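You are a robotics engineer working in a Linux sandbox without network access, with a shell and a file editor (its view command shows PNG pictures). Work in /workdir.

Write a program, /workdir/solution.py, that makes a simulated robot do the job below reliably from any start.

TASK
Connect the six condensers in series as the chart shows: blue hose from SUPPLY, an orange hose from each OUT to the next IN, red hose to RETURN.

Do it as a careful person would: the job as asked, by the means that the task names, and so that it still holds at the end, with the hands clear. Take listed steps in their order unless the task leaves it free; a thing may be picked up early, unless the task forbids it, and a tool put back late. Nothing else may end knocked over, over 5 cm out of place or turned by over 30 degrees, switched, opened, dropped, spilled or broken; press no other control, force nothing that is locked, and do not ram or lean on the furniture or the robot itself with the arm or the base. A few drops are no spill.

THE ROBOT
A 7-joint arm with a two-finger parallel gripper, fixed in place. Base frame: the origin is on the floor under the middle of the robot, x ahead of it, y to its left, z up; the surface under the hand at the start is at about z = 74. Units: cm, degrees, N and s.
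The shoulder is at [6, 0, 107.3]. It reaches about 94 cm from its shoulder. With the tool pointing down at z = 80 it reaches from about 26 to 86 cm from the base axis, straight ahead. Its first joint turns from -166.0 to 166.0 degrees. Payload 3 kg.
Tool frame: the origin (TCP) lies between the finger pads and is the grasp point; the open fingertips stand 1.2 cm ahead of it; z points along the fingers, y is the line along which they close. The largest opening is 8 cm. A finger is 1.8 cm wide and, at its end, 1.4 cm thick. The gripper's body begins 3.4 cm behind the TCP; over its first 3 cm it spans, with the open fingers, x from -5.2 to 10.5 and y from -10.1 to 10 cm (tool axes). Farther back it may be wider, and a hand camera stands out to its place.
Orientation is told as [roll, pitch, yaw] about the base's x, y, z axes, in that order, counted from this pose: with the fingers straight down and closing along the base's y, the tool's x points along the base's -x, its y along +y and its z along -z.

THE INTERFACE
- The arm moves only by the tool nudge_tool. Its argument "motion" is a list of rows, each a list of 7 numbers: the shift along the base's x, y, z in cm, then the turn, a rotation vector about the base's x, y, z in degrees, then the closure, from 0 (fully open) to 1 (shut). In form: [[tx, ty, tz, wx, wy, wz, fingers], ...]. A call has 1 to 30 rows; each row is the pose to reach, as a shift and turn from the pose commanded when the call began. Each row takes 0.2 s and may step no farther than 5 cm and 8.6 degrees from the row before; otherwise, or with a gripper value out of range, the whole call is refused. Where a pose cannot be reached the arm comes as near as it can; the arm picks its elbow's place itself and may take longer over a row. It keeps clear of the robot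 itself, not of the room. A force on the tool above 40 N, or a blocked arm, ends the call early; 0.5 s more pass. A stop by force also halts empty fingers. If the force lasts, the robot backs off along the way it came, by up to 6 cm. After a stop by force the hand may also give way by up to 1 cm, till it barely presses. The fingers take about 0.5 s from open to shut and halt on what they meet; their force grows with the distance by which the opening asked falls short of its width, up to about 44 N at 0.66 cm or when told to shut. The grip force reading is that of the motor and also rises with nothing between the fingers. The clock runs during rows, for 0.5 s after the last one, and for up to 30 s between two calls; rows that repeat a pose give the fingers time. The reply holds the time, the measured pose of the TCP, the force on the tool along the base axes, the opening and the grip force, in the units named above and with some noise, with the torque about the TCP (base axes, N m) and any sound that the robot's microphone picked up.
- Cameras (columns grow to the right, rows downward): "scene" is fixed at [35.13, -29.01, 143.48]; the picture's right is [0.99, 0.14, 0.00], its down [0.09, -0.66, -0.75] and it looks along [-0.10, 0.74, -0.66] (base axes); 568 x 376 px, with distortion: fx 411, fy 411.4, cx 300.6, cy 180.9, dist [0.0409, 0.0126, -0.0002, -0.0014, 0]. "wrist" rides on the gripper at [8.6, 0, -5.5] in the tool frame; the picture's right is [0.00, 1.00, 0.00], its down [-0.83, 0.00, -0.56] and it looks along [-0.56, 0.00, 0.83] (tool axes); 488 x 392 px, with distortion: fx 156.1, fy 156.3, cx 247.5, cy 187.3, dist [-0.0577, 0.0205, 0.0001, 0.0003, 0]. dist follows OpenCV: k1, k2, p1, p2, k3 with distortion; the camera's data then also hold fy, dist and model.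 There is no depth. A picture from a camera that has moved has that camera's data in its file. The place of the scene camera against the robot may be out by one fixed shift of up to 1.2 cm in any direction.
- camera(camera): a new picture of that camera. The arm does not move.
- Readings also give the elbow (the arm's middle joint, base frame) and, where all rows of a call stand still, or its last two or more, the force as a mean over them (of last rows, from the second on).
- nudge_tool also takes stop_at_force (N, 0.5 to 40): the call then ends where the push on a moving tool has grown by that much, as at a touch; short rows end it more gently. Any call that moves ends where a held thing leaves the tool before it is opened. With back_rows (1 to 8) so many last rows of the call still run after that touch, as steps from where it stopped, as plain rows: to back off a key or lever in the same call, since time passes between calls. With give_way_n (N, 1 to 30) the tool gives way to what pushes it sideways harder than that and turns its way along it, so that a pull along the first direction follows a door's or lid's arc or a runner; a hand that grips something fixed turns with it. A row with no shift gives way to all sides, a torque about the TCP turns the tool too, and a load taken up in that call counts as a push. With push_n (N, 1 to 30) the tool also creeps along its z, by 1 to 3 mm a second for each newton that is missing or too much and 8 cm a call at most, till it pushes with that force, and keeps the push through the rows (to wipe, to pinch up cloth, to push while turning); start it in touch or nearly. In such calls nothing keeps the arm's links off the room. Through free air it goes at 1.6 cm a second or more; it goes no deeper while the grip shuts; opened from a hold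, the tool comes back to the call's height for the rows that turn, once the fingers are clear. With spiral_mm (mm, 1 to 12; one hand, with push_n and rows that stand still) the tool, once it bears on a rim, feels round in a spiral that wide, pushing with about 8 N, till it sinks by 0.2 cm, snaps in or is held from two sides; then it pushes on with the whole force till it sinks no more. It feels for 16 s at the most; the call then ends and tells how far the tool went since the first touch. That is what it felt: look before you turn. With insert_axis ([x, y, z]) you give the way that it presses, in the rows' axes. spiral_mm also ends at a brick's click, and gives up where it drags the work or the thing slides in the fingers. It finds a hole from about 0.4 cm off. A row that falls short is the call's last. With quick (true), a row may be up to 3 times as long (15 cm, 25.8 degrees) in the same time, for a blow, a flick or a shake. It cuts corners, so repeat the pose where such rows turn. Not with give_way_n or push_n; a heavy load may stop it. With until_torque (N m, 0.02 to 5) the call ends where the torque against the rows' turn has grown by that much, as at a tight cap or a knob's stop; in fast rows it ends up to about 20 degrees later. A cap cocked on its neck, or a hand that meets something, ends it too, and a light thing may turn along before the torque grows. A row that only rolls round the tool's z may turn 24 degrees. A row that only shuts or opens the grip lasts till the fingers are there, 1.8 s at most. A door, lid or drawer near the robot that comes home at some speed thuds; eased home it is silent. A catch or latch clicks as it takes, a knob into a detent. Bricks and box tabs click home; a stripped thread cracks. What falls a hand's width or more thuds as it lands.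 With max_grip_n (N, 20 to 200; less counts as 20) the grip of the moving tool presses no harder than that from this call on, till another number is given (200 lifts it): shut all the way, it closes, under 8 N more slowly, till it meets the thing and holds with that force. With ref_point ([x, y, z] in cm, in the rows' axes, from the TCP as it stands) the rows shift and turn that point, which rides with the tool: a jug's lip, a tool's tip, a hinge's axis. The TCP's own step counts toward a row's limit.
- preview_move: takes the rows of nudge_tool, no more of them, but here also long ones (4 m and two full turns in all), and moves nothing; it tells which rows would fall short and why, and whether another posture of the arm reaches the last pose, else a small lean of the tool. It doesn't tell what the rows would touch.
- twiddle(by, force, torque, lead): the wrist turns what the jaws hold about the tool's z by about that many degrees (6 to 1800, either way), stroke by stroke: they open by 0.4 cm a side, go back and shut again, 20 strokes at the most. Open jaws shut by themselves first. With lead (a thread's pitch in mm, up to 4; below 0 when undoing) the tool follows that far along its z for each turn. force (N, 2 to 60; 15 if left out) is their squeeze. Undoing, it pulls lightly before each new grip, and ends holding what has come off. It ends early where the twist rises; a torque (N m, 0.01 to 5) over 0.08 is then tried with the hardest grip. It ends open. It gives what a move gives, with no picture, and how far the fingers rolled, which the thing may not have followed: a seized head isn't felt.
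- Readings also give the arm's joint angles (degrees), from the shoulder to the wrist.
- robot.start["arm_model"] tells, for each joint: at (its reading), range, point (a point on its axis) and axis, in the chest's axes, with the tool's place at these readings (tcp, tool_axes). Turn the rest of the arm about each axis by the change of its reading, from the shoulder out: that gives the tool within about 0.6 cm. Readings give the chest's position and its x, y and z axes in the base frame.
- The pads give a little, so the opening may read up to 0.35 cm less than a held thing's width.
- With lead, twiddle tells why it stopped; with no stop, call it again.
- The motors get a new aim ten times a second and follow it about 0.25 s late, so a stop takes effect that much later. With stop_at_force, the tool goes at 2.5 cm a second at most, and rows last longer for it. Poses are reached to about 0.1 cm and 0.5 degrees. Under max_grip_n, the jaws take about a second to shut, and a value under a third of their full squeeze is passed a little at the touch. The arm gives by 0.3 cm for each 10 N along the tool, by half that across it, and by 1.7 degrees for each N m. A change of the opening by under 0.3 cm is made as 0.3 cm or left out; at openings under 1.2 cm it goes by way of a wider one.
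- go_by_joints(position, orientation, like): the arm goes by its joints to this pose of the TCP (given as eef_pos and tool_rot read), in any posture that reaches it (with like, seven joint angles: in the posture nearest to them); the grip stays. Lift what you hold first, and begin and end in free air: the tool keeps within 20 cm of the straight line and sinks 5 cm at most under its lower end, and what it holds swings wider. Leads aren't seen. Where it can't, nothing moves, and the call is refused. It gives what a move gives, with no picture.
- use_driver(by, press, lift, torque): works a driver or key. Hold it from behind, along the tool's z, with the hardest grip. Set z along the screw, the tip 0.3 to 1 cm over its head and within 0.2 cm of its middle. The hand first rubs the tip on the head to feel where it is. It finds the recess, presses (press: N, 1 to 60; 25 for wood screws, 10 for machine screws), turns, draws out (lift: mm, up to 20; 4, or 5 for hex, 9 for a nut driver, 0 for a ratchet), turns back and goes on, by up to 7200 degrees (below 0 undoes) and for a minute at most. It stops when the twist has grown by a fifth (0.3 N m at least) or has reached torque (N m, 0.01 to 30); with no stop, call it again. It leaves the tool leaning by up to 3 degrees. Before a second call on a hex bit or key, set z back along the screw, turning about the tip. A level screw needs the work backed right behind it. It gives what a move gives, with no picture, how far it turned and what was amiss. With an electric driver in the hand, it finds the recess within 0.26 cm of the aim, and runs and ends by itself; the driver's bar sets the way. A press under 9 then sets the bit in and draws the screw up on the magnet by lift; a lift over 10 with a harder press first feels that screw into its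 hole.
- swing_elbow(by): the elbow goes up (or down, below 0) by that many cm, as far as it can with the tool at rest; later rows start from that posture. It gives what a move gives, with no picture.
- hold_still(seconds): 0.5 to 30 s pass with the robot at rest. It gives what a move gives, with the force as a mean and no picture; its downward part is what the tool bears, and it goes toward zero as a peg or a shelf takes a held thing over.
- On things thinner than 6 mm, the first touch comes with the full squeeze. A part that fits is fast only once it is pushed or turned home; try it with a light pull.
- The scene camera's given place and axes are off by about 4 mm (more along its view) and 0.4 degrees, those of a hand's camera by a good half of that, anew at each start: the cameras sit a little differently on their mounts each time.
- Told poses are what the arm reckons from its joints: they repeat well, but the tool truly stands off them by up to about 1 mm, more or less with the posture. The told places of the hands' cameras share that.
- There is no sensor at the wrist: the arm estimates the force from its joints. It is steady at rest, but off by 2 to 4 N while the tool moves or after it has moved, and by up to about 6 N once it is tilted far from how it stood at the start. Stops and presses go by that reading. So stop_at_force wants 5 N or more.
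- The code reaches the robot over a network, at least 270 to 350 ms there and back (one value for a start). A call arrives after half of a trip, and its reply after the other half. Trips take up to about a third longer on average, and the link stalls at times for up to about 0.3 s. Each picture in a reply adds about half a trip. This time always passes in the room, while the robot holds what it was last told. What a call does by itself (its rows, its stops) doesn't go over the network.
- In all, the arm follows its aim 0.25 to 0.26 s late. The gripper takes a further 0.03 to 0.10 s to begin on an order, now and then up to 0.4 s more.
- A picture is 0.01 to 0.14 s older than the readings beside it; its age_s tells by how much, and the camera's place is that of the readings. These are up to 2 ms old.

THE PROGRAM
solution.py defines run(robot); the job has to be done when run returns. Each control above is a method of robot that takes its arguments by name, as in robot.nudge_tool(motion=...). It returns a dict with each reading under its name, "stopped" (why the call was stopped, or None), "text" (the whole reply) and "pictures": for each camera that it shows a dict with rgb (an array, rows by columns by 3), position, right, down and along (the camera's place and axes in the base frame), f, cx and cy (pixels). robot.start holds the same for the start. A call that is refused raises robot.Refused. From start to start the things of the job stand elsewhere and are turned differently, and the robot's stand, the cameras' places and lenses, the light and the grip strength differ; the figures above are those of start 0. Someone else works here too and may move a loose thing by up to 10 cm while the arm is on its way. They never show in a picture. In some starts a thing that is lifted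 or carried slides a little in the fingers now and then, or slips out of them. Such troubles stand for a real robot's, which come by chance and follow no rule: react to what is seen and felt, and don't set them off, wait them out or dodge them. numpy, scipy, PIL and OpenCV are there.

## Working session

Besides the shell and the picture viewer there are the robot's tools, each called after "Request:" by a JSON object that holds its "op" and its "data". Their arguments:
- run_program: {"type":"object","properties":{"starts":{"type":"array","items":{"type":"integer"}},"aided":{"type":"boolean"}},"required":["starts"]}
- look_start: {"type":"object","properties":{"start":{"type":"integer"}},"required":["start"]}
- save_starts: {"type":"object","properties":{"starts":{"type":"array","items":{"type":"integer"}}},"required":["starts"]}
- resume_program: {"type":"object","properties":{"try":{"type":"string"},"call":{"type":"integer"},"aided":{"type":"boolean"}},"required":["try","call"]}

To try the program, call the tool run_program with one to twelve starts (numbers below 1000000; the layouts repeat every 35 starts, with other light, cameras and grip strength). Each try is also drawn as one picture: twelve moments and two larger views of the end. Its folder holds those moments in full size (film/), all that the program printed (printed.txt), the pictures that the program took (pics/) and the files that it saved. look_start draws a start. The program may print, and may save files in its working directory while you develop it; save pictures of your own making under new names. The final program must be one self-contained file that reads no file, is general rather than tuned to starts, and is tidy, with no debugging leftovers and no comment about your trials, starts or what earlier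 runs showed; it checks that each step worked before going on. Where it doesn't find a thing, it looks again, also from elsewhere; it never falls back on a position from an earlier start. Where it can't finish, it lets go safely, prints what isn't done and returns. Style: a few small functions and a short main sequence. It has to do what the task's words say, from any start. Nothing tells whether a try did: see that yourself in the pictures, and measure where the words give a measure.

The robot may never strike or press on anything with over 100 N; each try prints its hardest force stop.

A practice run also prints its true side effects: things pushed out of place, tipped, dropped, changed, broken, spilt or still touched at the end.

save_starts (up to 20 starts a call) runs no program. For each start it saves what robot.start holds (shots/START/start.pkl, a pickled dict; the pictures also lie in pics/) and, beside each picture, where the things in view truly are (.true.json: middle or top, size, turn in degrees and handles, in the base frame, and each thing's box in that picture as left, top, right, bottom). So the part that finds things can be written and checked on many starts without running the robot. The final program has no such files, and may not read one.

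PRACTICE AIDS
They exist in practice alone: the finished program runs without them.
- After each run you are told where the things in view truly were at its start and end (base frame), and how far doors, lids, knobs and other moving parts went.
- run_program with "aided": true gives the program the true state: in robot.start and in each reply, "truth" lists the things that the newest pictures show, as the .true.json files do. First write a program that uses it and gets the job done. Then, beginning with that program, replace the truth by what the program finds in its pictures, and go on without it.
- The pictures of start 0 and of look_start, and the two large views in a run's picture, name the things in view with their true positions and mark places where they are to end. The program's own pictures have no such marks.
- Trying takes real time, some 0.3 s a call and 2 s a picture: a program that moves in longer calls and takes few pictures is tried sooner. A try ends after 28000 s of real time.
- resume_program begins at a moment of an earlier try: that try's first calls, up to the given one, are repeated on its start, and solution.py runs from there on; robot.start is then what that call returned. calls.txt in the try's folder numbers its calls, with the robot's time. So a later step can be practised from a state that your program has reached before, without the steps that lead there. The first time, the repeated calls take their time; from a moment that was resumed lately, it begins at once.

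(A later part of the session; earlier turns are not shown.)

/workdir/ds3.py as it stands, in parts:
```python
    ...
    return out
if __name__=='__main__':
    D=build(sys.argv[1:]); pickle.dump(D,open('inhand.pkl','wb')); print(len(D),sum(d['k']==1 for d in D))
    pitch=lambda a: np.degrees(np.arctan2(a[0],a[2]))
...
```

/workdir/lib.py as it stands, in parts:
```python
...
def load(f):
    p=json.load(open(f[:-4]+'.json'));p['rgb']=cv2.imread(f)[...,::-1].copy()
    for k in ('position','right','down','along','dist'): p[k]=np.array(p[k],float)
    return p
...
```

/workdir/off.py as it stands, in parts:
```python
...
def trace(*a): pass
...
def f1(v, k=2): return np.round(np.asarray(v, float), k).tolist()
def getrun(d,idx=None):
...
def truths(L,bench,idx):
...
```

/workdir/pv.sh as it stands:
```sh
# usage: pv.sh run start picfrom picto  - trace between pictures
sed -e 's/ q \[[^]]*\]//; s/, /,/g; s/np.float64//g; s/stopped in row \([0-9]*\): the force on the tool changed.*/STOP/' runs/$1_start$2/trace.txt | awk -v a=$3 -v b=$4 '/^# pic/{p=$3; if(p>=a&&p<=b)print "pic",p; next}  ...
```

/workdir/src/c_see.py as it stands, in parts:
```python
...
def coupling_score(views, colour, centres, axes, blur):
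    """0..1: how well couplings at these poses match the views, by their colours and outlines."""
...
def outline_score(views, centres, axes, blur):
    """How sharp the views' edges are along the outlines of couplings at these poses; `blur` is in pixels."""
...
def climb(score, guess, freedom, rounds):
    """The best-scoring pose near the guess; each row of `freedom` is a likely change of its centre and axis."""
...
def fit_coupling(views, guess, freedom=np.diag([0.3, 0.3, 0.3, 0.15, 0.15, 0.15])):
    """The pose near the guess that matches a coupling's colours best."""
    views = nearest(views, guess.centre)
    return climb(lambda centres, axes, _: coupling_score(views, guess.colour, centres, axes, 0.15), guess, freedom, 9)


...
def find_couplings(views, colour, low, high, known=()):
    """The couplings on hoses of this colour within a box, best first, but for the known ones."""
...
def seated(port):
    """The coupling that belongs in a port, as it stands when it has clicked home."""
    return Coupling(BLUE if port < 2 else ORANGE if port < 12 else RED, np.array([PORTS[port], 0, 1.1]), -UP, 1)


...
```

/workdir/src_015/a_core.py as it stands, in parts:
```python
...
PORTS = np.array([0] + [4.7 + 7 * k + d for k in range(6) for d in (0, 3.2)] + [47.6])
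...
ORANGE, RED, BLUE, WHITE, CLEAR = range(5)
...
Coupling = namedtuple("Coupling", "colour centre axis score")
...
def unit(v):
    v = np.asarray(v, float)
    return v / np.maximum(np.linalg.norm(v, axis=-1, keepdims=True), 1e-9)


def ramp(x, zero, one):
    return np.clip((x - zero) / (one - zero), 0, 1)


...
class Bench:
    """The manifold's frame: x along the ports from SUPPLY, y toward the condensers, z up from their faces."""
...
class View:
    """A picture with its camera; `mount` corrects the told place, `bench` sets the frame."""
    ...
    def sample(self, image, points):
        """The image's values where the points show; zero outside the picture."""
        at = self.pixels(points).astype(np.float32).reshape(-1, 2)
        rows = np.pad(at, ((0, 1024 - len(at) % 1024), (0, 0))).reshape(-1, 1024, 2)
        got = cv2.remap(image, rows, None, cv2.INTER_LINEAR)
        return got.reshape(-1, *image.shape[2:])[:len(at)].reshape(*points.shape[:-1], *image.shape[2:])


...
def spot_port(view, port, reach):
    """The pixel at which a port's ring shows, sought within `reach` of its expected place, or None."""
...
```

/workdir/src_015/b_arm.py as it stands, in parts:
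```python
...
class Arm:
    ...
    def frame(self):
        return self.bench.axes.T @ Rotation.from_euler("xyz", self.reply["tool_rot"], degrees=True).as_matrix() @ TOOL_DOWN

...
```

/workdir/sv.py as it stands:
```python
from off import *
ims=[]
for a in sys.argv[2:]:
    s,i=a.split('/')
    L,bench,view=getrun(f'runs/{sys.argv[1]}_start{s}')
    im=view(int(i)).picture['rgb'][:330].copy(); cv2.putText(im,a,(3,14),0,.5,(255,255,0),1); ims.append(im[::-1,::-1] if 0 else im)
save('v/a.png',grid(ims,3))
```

View /workdir/v/a.png

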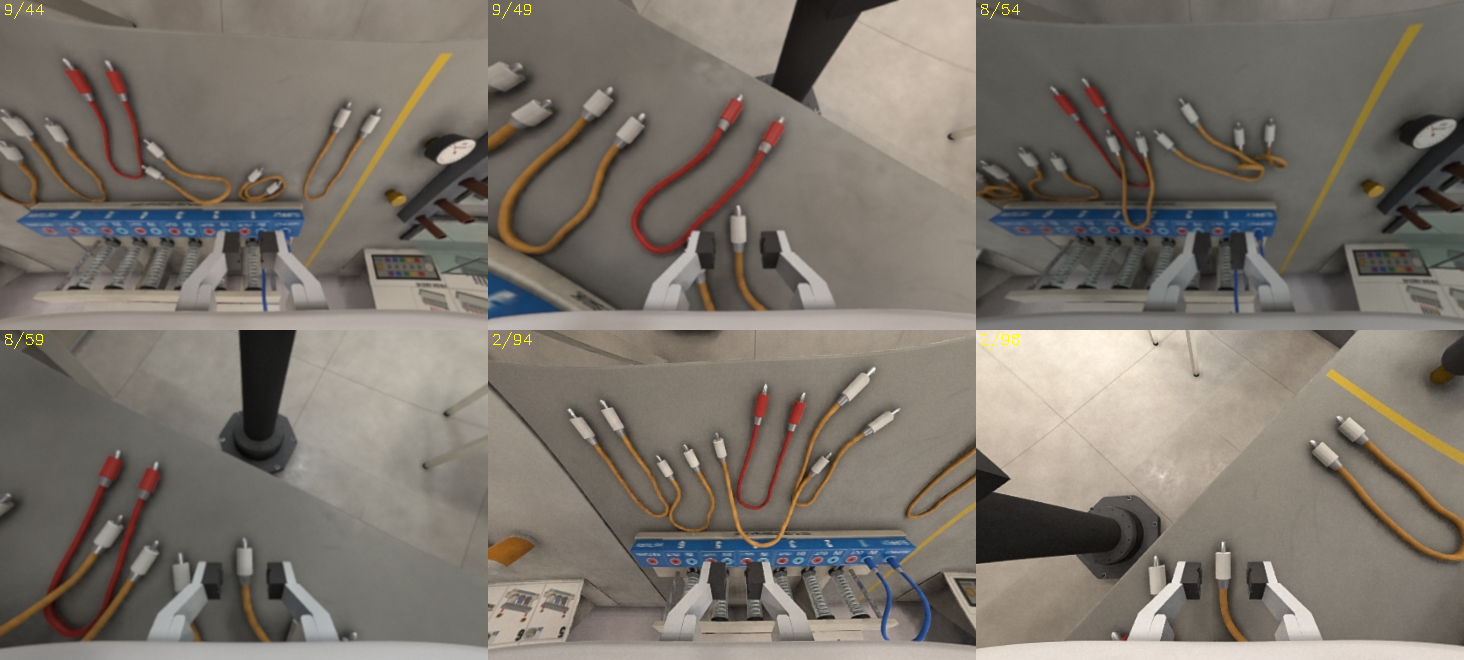

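```bash
cd /workdir && W=150 sh pv.sh 016 4 322 331 | cut -c1-130 | grep -v '^pic'; SKIP='^t \|found\|pair\|candid' sh pv.sh 016 4 336 336;  SKIP='^t \|found\|pair\|candid' sh pv.sh 016 2 399 399; python3 sv.py 016 4/325 4/326 4/328 2/396 2/397 2/399
```

```text
# in hand [0.11,0.0,0.88] [0.74,0.0,0.67] -> [0.04,0.08,0.35] 49.82 -0.5
# ports [10,11,12,13] [-0.03,-0.07,0.03] 0.21
t 2539.8 [35.91,-0.3,3.84] e 0.25 0.5 F [1,-2,10] g 1.2  
t 2541.6 [35.89,-0.5,2.53] e 0.30 0.5 F [-1,-2,5] g 1.2  
t 2544.4 [35.91,-0.43,2.03] e 0.60 0.5 F [0,-2,16] g 1.2  
# poke [0,0,0] [0.01,-0.07,-0.27]
t 2546.8 [35.91,-0.46,1.86] e 0.53 0.4 F [1,-3,29] g 1.19  
# push 1.3 [0.01,-0.1,-0.44]
t 2549.0 [35.91,-0.46,1.78] e 0.47 0.3 F [2,-4,40] g 1.19  
# push 1.85 [0.01,-0.1,-0.52]
t 2550.7 [35.89,-0.6,1.74] e 0.09 0.6 F [3,-3,41] g 1.2  
# push 1.95 [-0.01,-0.24,-0.56]
t 2552.5 [35.93,-0.31,1.77] e 0.09 0.7 F [2,-7,40] g 1.2  
# push 2.05 [0.03,0.05,-0.53]
t 2553.7 [35.93,-0.39,1.97] e 0.42 5.7 F [1,-6,10] g 1.19  stopped in row 2: the force on the tool passed its limit at 41 N (the r
# push 2.15 [0.03,-0.03,-0.33]
t 2555.5 [35.92,-0.33,3.69] e 0.29 0.2 F [-2,-3,-1] g 1.2  
t 2557.1 [35.93,-0.24,7.27] e 0.01 0.4 F [-1,-2,-1] g 1.2  
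# in hand [0.04,0.08,0.35] [0.76,-0.0,0.65] -> [0.06,0.11,0.39] 49.71 -0.0
# ports [10,11,12,13] [-0.04,-0.08,0.04] 0.31
t 2560.0 [35.93,-0.43,3.72] e 0.08 0.4 F [-1,-1,4] g 1.2  
t 2561.6 [35.9,-0.39,2.86] e 0.02 0.4 F [0,0,6] g 1.19  
t 2564.4 [35.88,-0.43,2.09] e 0.33 0.1 F [0,-4,14] g 1.19  
# poke [0,0,0] [-0.03,-0.04,-0.26]
t 2566.8 [35.88,-0.44,1.8] e 0.41 0.2 F [0,-5,22] g 1.19  
# push 1.3 [-0.03,-0.05,-0.55]
t 2568.5 [35.89,-0.43,1.37] e 0.12 0.2 F [-2,-1,5] g 1.19 snap stopped in row 5: the force on the tool passed its limit at 40 N (t
# push 1.85 [-0.02,-0.04,-0.98]
t 2569.9 [36.17,-0.45,1.5] e 0.31 0.3 F [2,-2,5] g 1.82  
t 2571.3 [36.59,-0.47,1.85] e 0.11 0.4 F [2,-2,5] g 2.88  
t 2572.9 [35.81,-3.45,2.3] e 0.27 0.0 F [0,0,1] g 2.93  
t 2575.9 [24.78,-6.53,8.94] e 0.07 0.2 F [-2,-2,2] g 1.33  
t 2577.1 [24.84,-6.46,8.98] e 0.06 0.2 F [-2,-2,2] g 1.33  
t 2579.3 [33.34,-6.53,7.0] e 0.05 0.4 F [-3,-2,2] g 1.33  
t 2581.6 [43.3,-6.46,7.01] e 0.04 0.4 F [-3,-1,3] g 1.33  
t 2583.7 [51.84,-6.52,9.01] e 0.05 0.6 F [-2,-1,3] g 1.33  
t 2586.2 [43.76,-7.98,13.02] e 0.05 0.3 F [-1,-1,0] g 1.33  
# seat 8 [0.02,-0.04,0.0] [-0.04,-0.05,-1.0] 0.61
# seat 9 [-0.13,0.04,0.03] [0.05,-0.08,-1.0] 0.41
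# seat 10 [0.06,-0.14,0.05] [-0.01,-0.01,-1.0] 0.52
# seat 11 [-0.01,-0.65,0.87] [-0.11,0.08,-0.99] 0.46
# seat 12 [-0.14,0.01,-0.31] [0.01,-0.06,-1.0] 0.18
# seat 13 [0.16,0.25,-0.42] [-0.15,-0.13,-0.98] 0.18
# grasp 0.0 [39.86,-1.53,2.69] [-0.0,0.51,-0.86] [-0.01,0.97,-0.24] 2.6 False
t 2601.0 [39.87,-4.5,7.3] e 0.11 0.4 F [-1,-3,2] g 3.04  
t 2603.6 [39.88,-4.46,3.45] e 0.06 0.1 F [-3,-1,4] g 3.04  
# close [39.86,-1.41,1.99] [0.01,-0.24,-0.97] -> [39.89,-1.42,1.98] [0.02,-0.26,-0.97] [40.07,-1.04,1.92] 0.57
# grasp 0.83 [39.71,-1.26,9.35] [0.22,0.52,-0.82] [-0.47,0.15,-0.87] 2.6 False
t 2610.4 [41.16,-1.7,15.98] e 0.06 0.1 F [-2,-1,2] g 3.04  
t 2613.0 [41.07,-1.69,11.96] e 0.05 0.1 F [-2,-1,2] g 3.04  
# close [40.07,-0.84,8.9] [0.76,0.58,-0.3] -> [39.53,-0.47,8.93] [0.43,0.86,-0.28] [40.15,-1.28,8.89] 0.38
# REPLUG 10 10 -35
# grasp 0.0 [35.9,-0.28,1.75] [0.0,0.69,-0.72] [0.0,1.0,0.0] 2.6 False
t 2618.3 [35.9,-3.35,5.81] e 0.10 0.5 F [-1,-3,5] g 3.02  
t 2620.9 [35.88,-3.24,1.8] e 0.07 0.2 F [0,-3,7] g 3.04  
# close [35.9,0.0,1.1] [-0.0,-0.0,-1.0] -> [35.86,-0.36,1.07] [-0.04,-0.15,-0.99] [35.74,-0.28,1.12] 0.7
t 2623.0 [35.87,-2.4,2.0] e 0.08 0.2 F [0,-5,6] g 2.6  
t 2624.7 [36.14,-1.81,2.09] e 0.75 0.3 F [1,-6,6] g 2.57  STOP
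t 2626.1 [36.13,-1.85,2.02] e 0.08 0.1 F [2,-6,7] g 2.56  
t 2627.7 [35.96,-4.67,2.29] e 0.29 0.0 F [-1,-1,3] g 2.59  
t 2630.8 [24.8,-6.51,8.94] e 0.06 0.3 F [0,-2,1] g 1.34  
t 2632.1 [24.78,-6.5,9.08] e 0.09 0.2 F [0,-2,1] g 1.34  
pic 336
# seat 8 [0.06,0.01,0.06] [-0.03,-0.02,-1.0] 0.56
# seat 9 [-0.05,-0.03,0.07] [0.02,-0.18,-0.98] 0.37
# seat 10 [-0.1,-0.13,0.01] [0.05,-0.02,-1.0] 0.42
# seat 11 [-0.26,0.2,0.43] [0.14,-0.05,-0.99] 0.28
# seat 12 [-0.05,0.02,-0.37] [0.13,-0.37,-0.92] 0.18
# seat 13 [0.08,0.21,-0.39] [-0.21,-0.14,-0.97] 0.18
pic 399
# seat 8 [0.19,-0.03,0.03] [-0.15,-0.06,-0.99] 0.62
# seat 9 [0.35,-0.04,0.34] [-0.2,-0.0,-0.98] 0.31
# seat 10 [-0.03,-0.14,0.23] [0.03,0.1,-1.0] 0.47
# seat 11 [-0.02,0.08,1.2] [0.14,-0.07,-0.99] 0.33
# seat 12 [0.02,-0.15,-0.33] [-0.04,-0.28,-0.96] 0.2
# seat 13 [0.05,-0.11,-0.43] [-0.01,0.09,-1.0] 0.2
```

View /workdir/v/a.png

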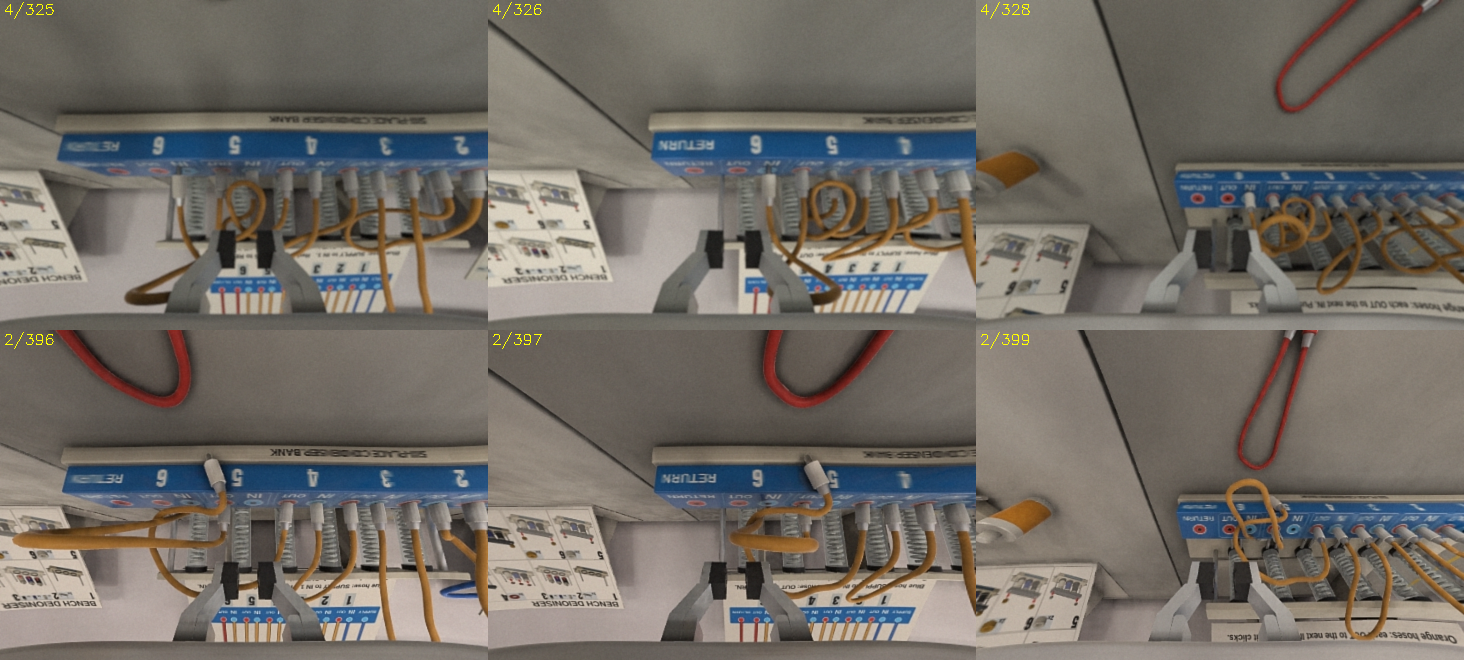

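```bash
cd /workdir && cat > ef5.py <<'EOF'
from off import *
D=pickle.load(open('inhand.pkl','rb'))
pitch=lambda a: np.degrees(np.arctan2(a[0],a[2]))
D=[d for d in D if d['k']==1]
for d in D:
    d['view']=View(d['picture'],Bench(*d['bench']),d['mount']); d['a0']=unit(d['a0']*[1,0,1]); d['c0']=d['c0']*[1,0,1]
    d['perp']=np.array([d['a0'][2],0,-d['a0'][0]]); d['ct']=d['c']-.1*d['a0']; d['st']=d['name'].split('/')[0]
bias={s:np.median([d['ct']-d['c0'] for d in D if d['st']==s],0) for s in {d['st'] for d in D}}
def est(d,lam,wc,sig=(0.3,0.25,6)):
    views=[d['view']]; at,frame=d['at'],d['frame']
    guess=Coupling(d['colour'],at+frame@d['c0'],frame@d['a0'],0)
    side=frame[:,1]; normal=np.cross(side,guess.axis)
    def score(centres,axes,k):
        off=centres-guess.centre
        surprise=np.log1p((off@guess.axis/sig[0])**2)+np.log1p((off@normal/sig[1])**2)+np.log1p((axes@normal/np.radians(sig[2]))**2)+(off@side/0.2)**2
        return outline_score(views,centres,axes,max(0.8,2-0.3*k))+wc*coupling_score(views,guess.colour,centres,axes,0.15)-lam*surprise
    g=np.array(list(product(np.arange(-1,1.01,.1),np.arange(-.6,1.01,.2),np.radians(range(-15,16,5)))))
    centres=guess.centre+g[:,:1]*guess.axis+g[:,1:2]*normal; axes=unit(guess.axis+g[:,2:]*normal)
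    k=score(centres,axes,2).argmax()
    free=np.array([[*guess.axis*.12,0,0,0],[*normal*.2,0,0,0],[*side*.1,0,0,0],[0,0,0,*normal*.08]])
    b=climb(lambda c,a,k:score(c,a,k+2),guess._replace(centre=centres[k],axis=axes[k]),free,9)
    return (b.centre-at)@frame,b.axis@frame
def report(name,R):
    E=np.array([[(d['ct']-bias[d['st']]-c)@d['a0'],(d['ct']-bias[d['st']]-c)@d['perp'],min(abs(pitch(a)-pitch(d['a'])),abs(pitch(a)-pitch(d['alt'])))] for d,(c,a) in zip(D,R)])
    print(name,'med',f1(np.median(abs(E),0)),'p90',f1(np.percentile(abs(E),90,axis=0)),'bad slide/perp/pitch',(abs(E)>[.25,.3,5]).sum(0),flush=True)
    return E
if __name__=='__main__':
    report('prior',[(d['c0'],d['a0']) for d in D])
    report('old',[(d['c1'],np.array([np.sin(np.radians(d['p1'])),0,np.cos(np.radians(d['p1']))])) for d in D])
    for lam,wc in ((0.02,0),(0.05,0),(0.02,.7),(0.05,.7),(0.1,.7),(0.05,2)):
        report((lam,wc),[est(d,lam,wc) for d in D])
EOF
time python3 ef5.py
```

```text
prior med [0.05, 0.07, 1.75] p90 [0.14, 0.27, 6.04] bad slide/perp/pitch [ 3  7 10]
old med [0.08, 0.12, 2.45] p90 [0.47, 0.58, 9.41] bad slide/perp/pitch [10 17 17]
(0.02, 0) med [0.08, 0.09, 0.95] p90 [0.78, 0.55, 4.78] bad slide/perp/pitch [12 12  7]
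(0.05, 0) med [0.08, 0.06, 1.4] p90 [0.15, 0.39, 3.87] bad slide/perp/pitch [1 8 5]
(0.02, 0.7) med [0.08, 0.08, 1.27] p90 [0.29, 0.61, 4.42] bad slide/perp/pitch [ 8 14  6]
(0.05, 0.7) med [0.08, 0.07, 1.33] p90 [0.16, 0.41, 4.05] bad slide/perp/pitch [1 8 5]
(0.1, 0.7) med [0.07, 0.06, 1.5] p90 [0.14, 0.2, 4.49] bad slide/perp/pitch [0 5 6]
(0.05, 2) med [0.08, 0.08, 1.39] p90 [0.17, 0.34, 4.68] bad slide/perp/pitch [2 9 6]
real	0m31.992s
user	0m31.539s
sys	0m0.628s
```

```bash
cd /workdir && cat > ds4.py <<'EOF'
from off import *
import re
def portsets(runs,nv=5):
    out=[]
    for d in sorted(sum([glob.glob(f'runs/{r}_start*') for r in runs],[])):
        L,bench,view=getrun(d); pic=None; last=None; lastT=None
        for line in open(d+'/trace.txt'):
            if line.startswith('# pic'): pic=int(line.split()[2])
            if line.startswith('# LINK'): link=int(line.split()[2])
            if line.startswith('# seat') and pic!=last:
                last=pic; idx=range(pic-nv+1,pic+1); T=truths(L,bench,[pic-2]); 
                key=np.array(sorted(tuple(t[1]) for t in T if t[1][1]>-6 and abs(t[1][0]-PORTS[link])<9))
                if not len(key) or not any(np.linalg.norm(k-seated(link).centre)<.5 for k in key): continue
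                if lastT is not None and key.shape==lastT.shape and abs(key-lastT).max()<0.8: continue
                lastT=key
                out.append(dict(name=d[5:]+'/%d'%pic,dir=d,idx=idx,T=T,link=link))
    return out
def views_of(d,cache={}):
    if d['dir'] not in cache: cache[d['dir']]=getrun(d['dir'])
    return [cache[d['dir']][2](i) for i in d['idx']]
EOF
cat > t10.py <<'EOF'
from ds4 import *
D=portsets(['016']); print(len(D))
R=[]
for d in D:
    V=views_of(d); link=d['link']; u=PORTS[link]; col=seated(link).colour
    full=[k for k in range(14) if any(np.linalg.norm(t[1]-seated(k).centre)<.5 for t in d['T'])]
    if link+1 in full: continue
    t0=time.time()
    cs=find_couplings(V,col,[u-6,-7,-4.7],[u+12,6,7.5],[seated(k) for k in full])
    T=[t for t in d['T'] if min(np.linalg.norm(t[1]-seated(k).centre) for k in full)>.5 and t[1][1]>-8 and -6<t[1][0]-u<12]
    tr=[(f1(t[1]-[u,0,0],0),[f1(c.score) for c in cs if np.linalg.norm(c.centre-t[1])<.8][:1]) for t in T]
    fa=[c for c in cs if min([np.linalg.norm(c.centre-t[1]) for t in d['T']])>=.8]
    print(d['name'][9:],link,'%.0fs'%(time.time()-t0),'T',tr,'F',[(f1(c.centre-[u,0,0],0),f1(c.score)) for c in fa[:3]],flush=True)
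    R.append((d,full,[c for c in cs if not any(c is f for f in fa)],fa))
pickle.dump([(d,full,[tuple(c) for c in a],[tuple(c) for c in b]) for d,full,a,b in R],open('ports.pkl','wb'))
EOF
python3 t10.py | sed 's/\.0//g; s/, /,/g'
```

```text
49
0/24 0 5s T [([4,-1,2],[0.79])] F []
0/55 2 6s T [([4,-2,2],[0.7])] F [([7,-6,7],0.59),([6,-5,8],0.57),([3,-1,3],0.57)]
0/63 2 3s T [([-2,-4,-3],[]),([3,-4,-2],[])] F []
0/69 2 5s T [([-4,-4,-3],[]),([1,-5,-3],[0.83])] F [([3,-8,7],0.7),([4,-6,4],0.57),([3,-9,4],0.56)]
0/101 2 9s T [([-4,-6,-3],[]),([9,-2,2],[0.83])] F [([-6,-9,-3],0.78),([6,-5,1],0.77),([11,1,4],0.71)]
0/138 2 4s T [([-4,-5,-3],[]),([11,-2,2],[0.67])] F [([12,-3,9],0.6),([9,-2,9],0.59),([9,-5,9],0.56)]
0/171 2 5s T [([7,4,-1],[])] F [([1,0,9],0.59),([-1,2,7],0.54),([3,-1,4],0.54)]
13/30 0 5s T [([4,0,2],[0.8])] F []
13/55 2 6s T [([4,-1,2],[0.65])] F [([1,1,5],0.58),([1,0,6],0.56),([-3,-0,10],0.53)]
13/91 2 5s T [([4,-0,2],[0.64])] F [([1,-0,6],0.56),([2,-1,3],0.55),([6,-1,9],0.55)]
13/128 2 6s T [([4,1,2],[0.68])] F [([-4,-4,-3],0.65),([3,-5,-3],0.63),([3,-6,-2],0.58)]
13/165 2 6s T [([5,-1,2],[0.72])] F [([-1,-5,-3],0.57),([6,-2,3],0.57),([1,-4,-4],0.56)]
13/231 2 7s T [([7,-5,-4],[]),([5,-1,2],[0.74])] F [([10,-8,-4],0.58),([-0,-4,-4],0.58),([-5,-5,-3],0.57)]
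2/36 0 5s T [([4,1,2],[0.78])] F []
2/154 2 7s T [([5,-0,2],[0.68])] F [([10,-4,-4],0.65),([12,-4,-3],0.57),([1,-0,6],0.57)]
2/219 4 7s T [([5,-0,2],[0.71])] F [([9,-4,-3],0.65),([1,-4,-4],0.64),([3,-4,-4],0.63)]
2/250 6 5s T [([5,-5,-3],[0.89])] F [([1,2,9],0.58),([1,-0,5],0.58),([-4,2,6],0.57)]
2/310 8 5s T [([4,-1,2],[0.75])] F [([-7,-5,5],0.58),([-5,-0,5],0.57),([-2,0,9],0.57)]
2/358 8 5s T [([4,0,2],[0.65])] F [([-7,-7,10],0.67),([-2,0,9],0.59),([-5,-0,5],0.57)]
2/390 10 5s T [([0,1,1],[]),([-4,1,2],[0.73])] F [([-7,-8,5],0.69),([-4,1,9],0.65),([2,-2,9],0.61)]
2/399 10 6s T [([1,3,-2],[]),([0,-4,-2],[0.84])] F [([1,-7,4],0.58),([0,-4,4],0.58),([1,-6,4],0.56)]
4/30 0 5s T [([4,-0,2],[0.78])] F []
4/61 2 4s T [([5,-0,2],[0.65])] F [([8,0,9],0.57)]
4/175 6 6s T [([4,-2,2],[0.74])] F [([-3,-0,1],0.61),([-2,-5,6],0.57),([2,-3,7],0.54)]
4/211 8 7s T [([4,-1,2],[0.71])] F [([-7,-4,6],0.57),([9,-4,-3],0.57),([8,-4,-4],0.57)]
4/328 10 7s T [([4,-1,2],[0.66])] F [([-3,-5,6],0.58),([-2,-6,8],0.57),([-6,-2,5],0.57)]
4/336 10 7s T [([6,-4,-3],[0.83])] F [([-2,-3,7],0.61),([-4,-9,7],0.59),([-6,-2,5],0.57)]
8/24 0 5s T [([4,-0,2],[0.79])] F []
8/65 2 5s T [([0,1,1],[])] F [([5,1,9],0.55),([3,3,9],0.55),([11,-5,-3],0.53)]
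8/105 2 5s T [([3,0,2],[0.66])] F [([7,-1,8],0.57),([7,0,9],0.56),([9,-1,8],0.55)]
8/260 6 5s T [([3,3,-1],[])] F [([-6,-7,9],0.7),([-3,-0,1],0.64),([1,1,9],0.56)]
9/24 0 4s T [([4,-0,2],[0.75]),([2,-8,-4],[])] F []
9/57 2 7s T [([-5,-8,-4],[0.91]),([4,3,-1],[])] F [([-5,-5,-3],0.55),([-2,-9,-3],0.54),([1,-4,-3],0.53)]
9/64 2 5s T [([-5,-8,-4],[0.81]),([6,-7,-4],[])] F [([2,-6,-2],0.57),([1,-4,-3],0.55),([-6,-4,-3],0.54)]
9/98 2 4s T [([1,5,-1],[])] F [([0,-8,5],0.58),([-2,-4,-3],0.57),([-0,-7,7],0.54)]
9/107 2 5s T [([-1,5,-1],[])] F [([-7,-5,-2],0.55),([-5,-9,-5],0.54),([1,-7,5],0.54)]
```

```bash
cd /workdir && cat > t11.py <<'EOF'
from ds4 import *
R=pickle.load(open('ports.pkl','rb'))
def white(v,a,b,c,d):
    r,g,bl=cv2.split(cv2.GaussianBlur(v.log,(0,0),0.5)); s=np.hypot(g-bl,r-g)
    v.paint[...,WHITE]=ramp(s,a,b)*ramp(g-np.median(g[:300]),c,d)*v.paint[...,CLEAR]
variants=[(.35,.15,-.7,-.1),(.45,.2,-.7,-.1),(.35,.15,-1.0,-.4),(.45,.2,-1.0,-.4)]
out={k:dict(seat=[],empty=[],true=[],false=[]) for k in variants}; S=[]; holes=dict(seat=[],empty=[])
for d,full,tr,fa in R:
    if d['link']==0: continue
    V=views_of(d); link=d['link']
    occupied=lambda k: min(np.linalg.norm(t[1]-seated(k).centre) for t in d['T'])<1.5
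    for k in full:
        if k>1 and abs(k-link)<3:
            for v in V[:4]:
                p=seated(k).centre+unit((v.eye-seated(k).centre)*[1,1,0])*.6
                r,g,b=v.sample(v.log,p[None])[0]; S.append((np.hypot(g-b,r-g),g-np.median(v.log[:300,:,1])))
            holes['seat'].append(sum(spot_port(v,k,.3) is not None for v in V))
    for k in range(link+1,min(link+3,14)):
        if not occupied(k): holes['empty'].append([int(spot_port(v,k,.3) is not None) for v in V])
    for var in variants:
        for v in V: white(v,*var)
        def sc(k): return fit_coupling(V,seated(k)._replace(colour=ORANGE),np.diag([0.06,0.06,0.1,0.03,0.03,0])).score
        out[var]['seat']+=[sc(k) for k in full if k>1 and abs(k-link)<3]
        out[var]['empty']+=[sc(k) for k in range(link+1,min(link+3,14)) if not occupied(k)]
        top=lambda c: c[1][1]>-3.3 and -.5<c[1][2]<4.5 and min(np.linalg.norm(c[1]-seated(k).centre) for k in range(link+1))>1.3
        out[var]['true']+=[fit_coupling(V,Coupling(*c)).score for c in tr if top(c)]
        out[var]['false']+=[fit_coupling(V,Coupling(*c)).score for c in fa if top(c)]
print('strength',f1(np.percentile(np.array(S)[:,0],[10,50,75,90])),'bright',f1(np.percentile(np.array(S)[:,1],[5,10,25,50,90])))
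print('holes seat',np.bincount(holes['seat']),'empty',np.mean(holes['empty'],0),np.bincount(np.sum(holes['empty'],1)))
for var in variants: print(var,{k:f1(np.sort(v)[:5] if k in('seat','true') else np.sort(v)[-4:]) for k,v in out[var].items()})
EOF
python3 t11.py
```

```text
strength [0.02, 0.04, 0.08, 0.19] bright [-0.53, -0.41, -0.09, 0.01, 0.24]
holes seat [44] empty [0.38 0.62 0.62 0.74 0.76] [ 7  5  3 10 10 15]
(0.35, 0.15, -0.7, -0.1) {'seat': [0.37, 0.41, 0.42, 0.43, 0.43], 'empty': [0.36, 0.39, 0.39, 0.42], 'true': [0.64, 0.65, 0.65, 0.65, 0.66], 'false': [0.66, 0.68, 0.71, 0.74]}
(0.45, 0.2, -0.7, -0.1) {'seat': [0.39, 0.43, 0.43, 0.44, 0.46], 'empty': [0.38, 0.38, 0.39, 0.44], 'true': [0.65, 0.65, 0.65, 0.65, 0.66], 'false': [0.63, 0.66, 0.68, 0.71]}
(0.35, 0.15, -1.0, -0.4) {'seat': [0.39, 0.44, 0.44, 0.47, 0.47], 'empty': [0.37, 0.39, 0.4, 0.43], 'true': [0.65, 0.65, 0.65, 0.66, 0.66], 'false': [0.69, 0.69, 0.7, 0.71]}
(0.45, 0.2, -1.0, -0.4) {'seat': [0.41, 0.46, 0.46, 0.49, 0.49], 'empty': [0.37, 0.38, 0.4, 0.45], 'true': [0.65, 0.65, 0.66, 0.66, 0.66], 'false': [0.69, 0.7, 0.71, 0.73]}
```

```bash
cd /workdir && python3 - <<'EOF'
import pickle,numpy as np
D=pickle.load(open('inhand.pkl','rb'))
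pitch=lambda a: np.degrees(np.arctan2(a[0],a[2]))
out=[]
for a,b in zip(D,D[1:]):
    if b['k']==a['k']+1:
        ax=a['a0']; perp=np.array([ax[2],0,-ax[0]]); d=b['c']-a['c']
        out.append('%s %.2f %.2f'%(b['name'][9:],d@ax,d@perp))
print('; '.join(out))
EOF
W=110 sh pv.sh 016 2 135 135 | tail -7; grep -h -B3 'left the tool' runs/016_start9/trace.txt | cut -c1-70
```

```text
0/122 0.01 -0.04; 0/123 0.01 0.07; 0/132 -0.00 -0.01; 0/133 -0.04 0.03; 0/147 -0.04 0.13; 0/148 -0.13 0.05; 13/60 0.03 0.01; 13/61 -0.02 -0.07; 13/106 -0.25 0.01; 13/107 -0.32 0.01; 13/116 -0.18 0.12; 13/117 -0.30 -0.06; 13/137 -0.11 0.21; 13/138 -0.20 -0.02; 13/192 -0.83 0.10; 13/212 -0.24 0.05; 13/213 -0.27 -0.02; 2/63 -0.04 0.03; 2/64 0.08 -0.01; 2/73 0.00 0.02; 2/74 -0.07 0.16; 2/100 -0.01 0.04; 2/101 -0.05 0.04; 2/110 0.01 0.01; 2/111 -0.02 0.03; 2/159 -0.06 -0.05; 2/160 0.05 0.04; 2/315 -0.01 -0.02; 2/316 -0.02 -0.04; 2/339 -0.02 -0.03; 2/353 -0.19 0.22; 2/385 0.06 0.02; 2/393 -0.15 0.35; 2/394 -0.02 0.04; 4/65 -0.11 0.02; 4/196 0.08 0.03; 4/197 -0.03 0.01; 4/206 -0.02 -0.03; 4/216 0.03 -0.02; 4/244 -0.11 0.12; 4/245 0.05 0.02; 4/253 -0.06 0.14; 4/254 -0.35 0.12; 4/262 -0.05 0.11; 4/323 0.06 0.04; 8/45 -0.50 0.25; 8/46 0.07 -0.07; 8/68 -0.02 0.02; 8/69 -0.04 0.05; 9/51 0.01 0.02; 9/52 0.02 -0.07; 9/101 0.05 0.05; 9/102 0.12 -0.06; 9/122 -0.37 0.12; 9/123 -0.19 0.18; 9/138 -0.62 -0.01; 9/139 0.03 0.03
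t 1240.9 [6.14,-19.04,-3.32] e 0.01 0.0 F [3,0,0] g 1.17  
# held [-0.07,0.16,0.97] [0.74,0.0,0.67]
t 1242.3 [6.13,-18.98,2.54] e 2.14 0.2 F [3,1,0] g 0.0  stopped in row 4: the held thing left the tool; the co
t 1246.8 [7.85,-1.98,11.97] e 0.06 0.4 F [2,0,0] g 0.0  
t 1248.4 [7.84,-0.75,7.6] e 0.08 0.3 F [1,1,-1] g 0.0  
t 1252.0 [-5.07,-14.02,13.0] e 0.07 0.2 F [2,1,0] g 1.31  
t 1253.3 [-4.98,-14.03,13.03] e 0.04 0.1 F [2,1,0] g 1.31  
# touch 0.08
t 275.9 [20.24, -11.24, -3.41] e 0.06 0.1 F [1, 1, -1] g 2.61 q [13, 5
t 277.2 [20.23, -11.24, -3.42] e 0.01 0.0 F [1, 1, -1] g 1.16 q [13, 5
t 279.5 [16.6, -16.45, -2.73] e 0.12 0.5 F [1, 0, 1] g 0.0 q [14, 51, 
```

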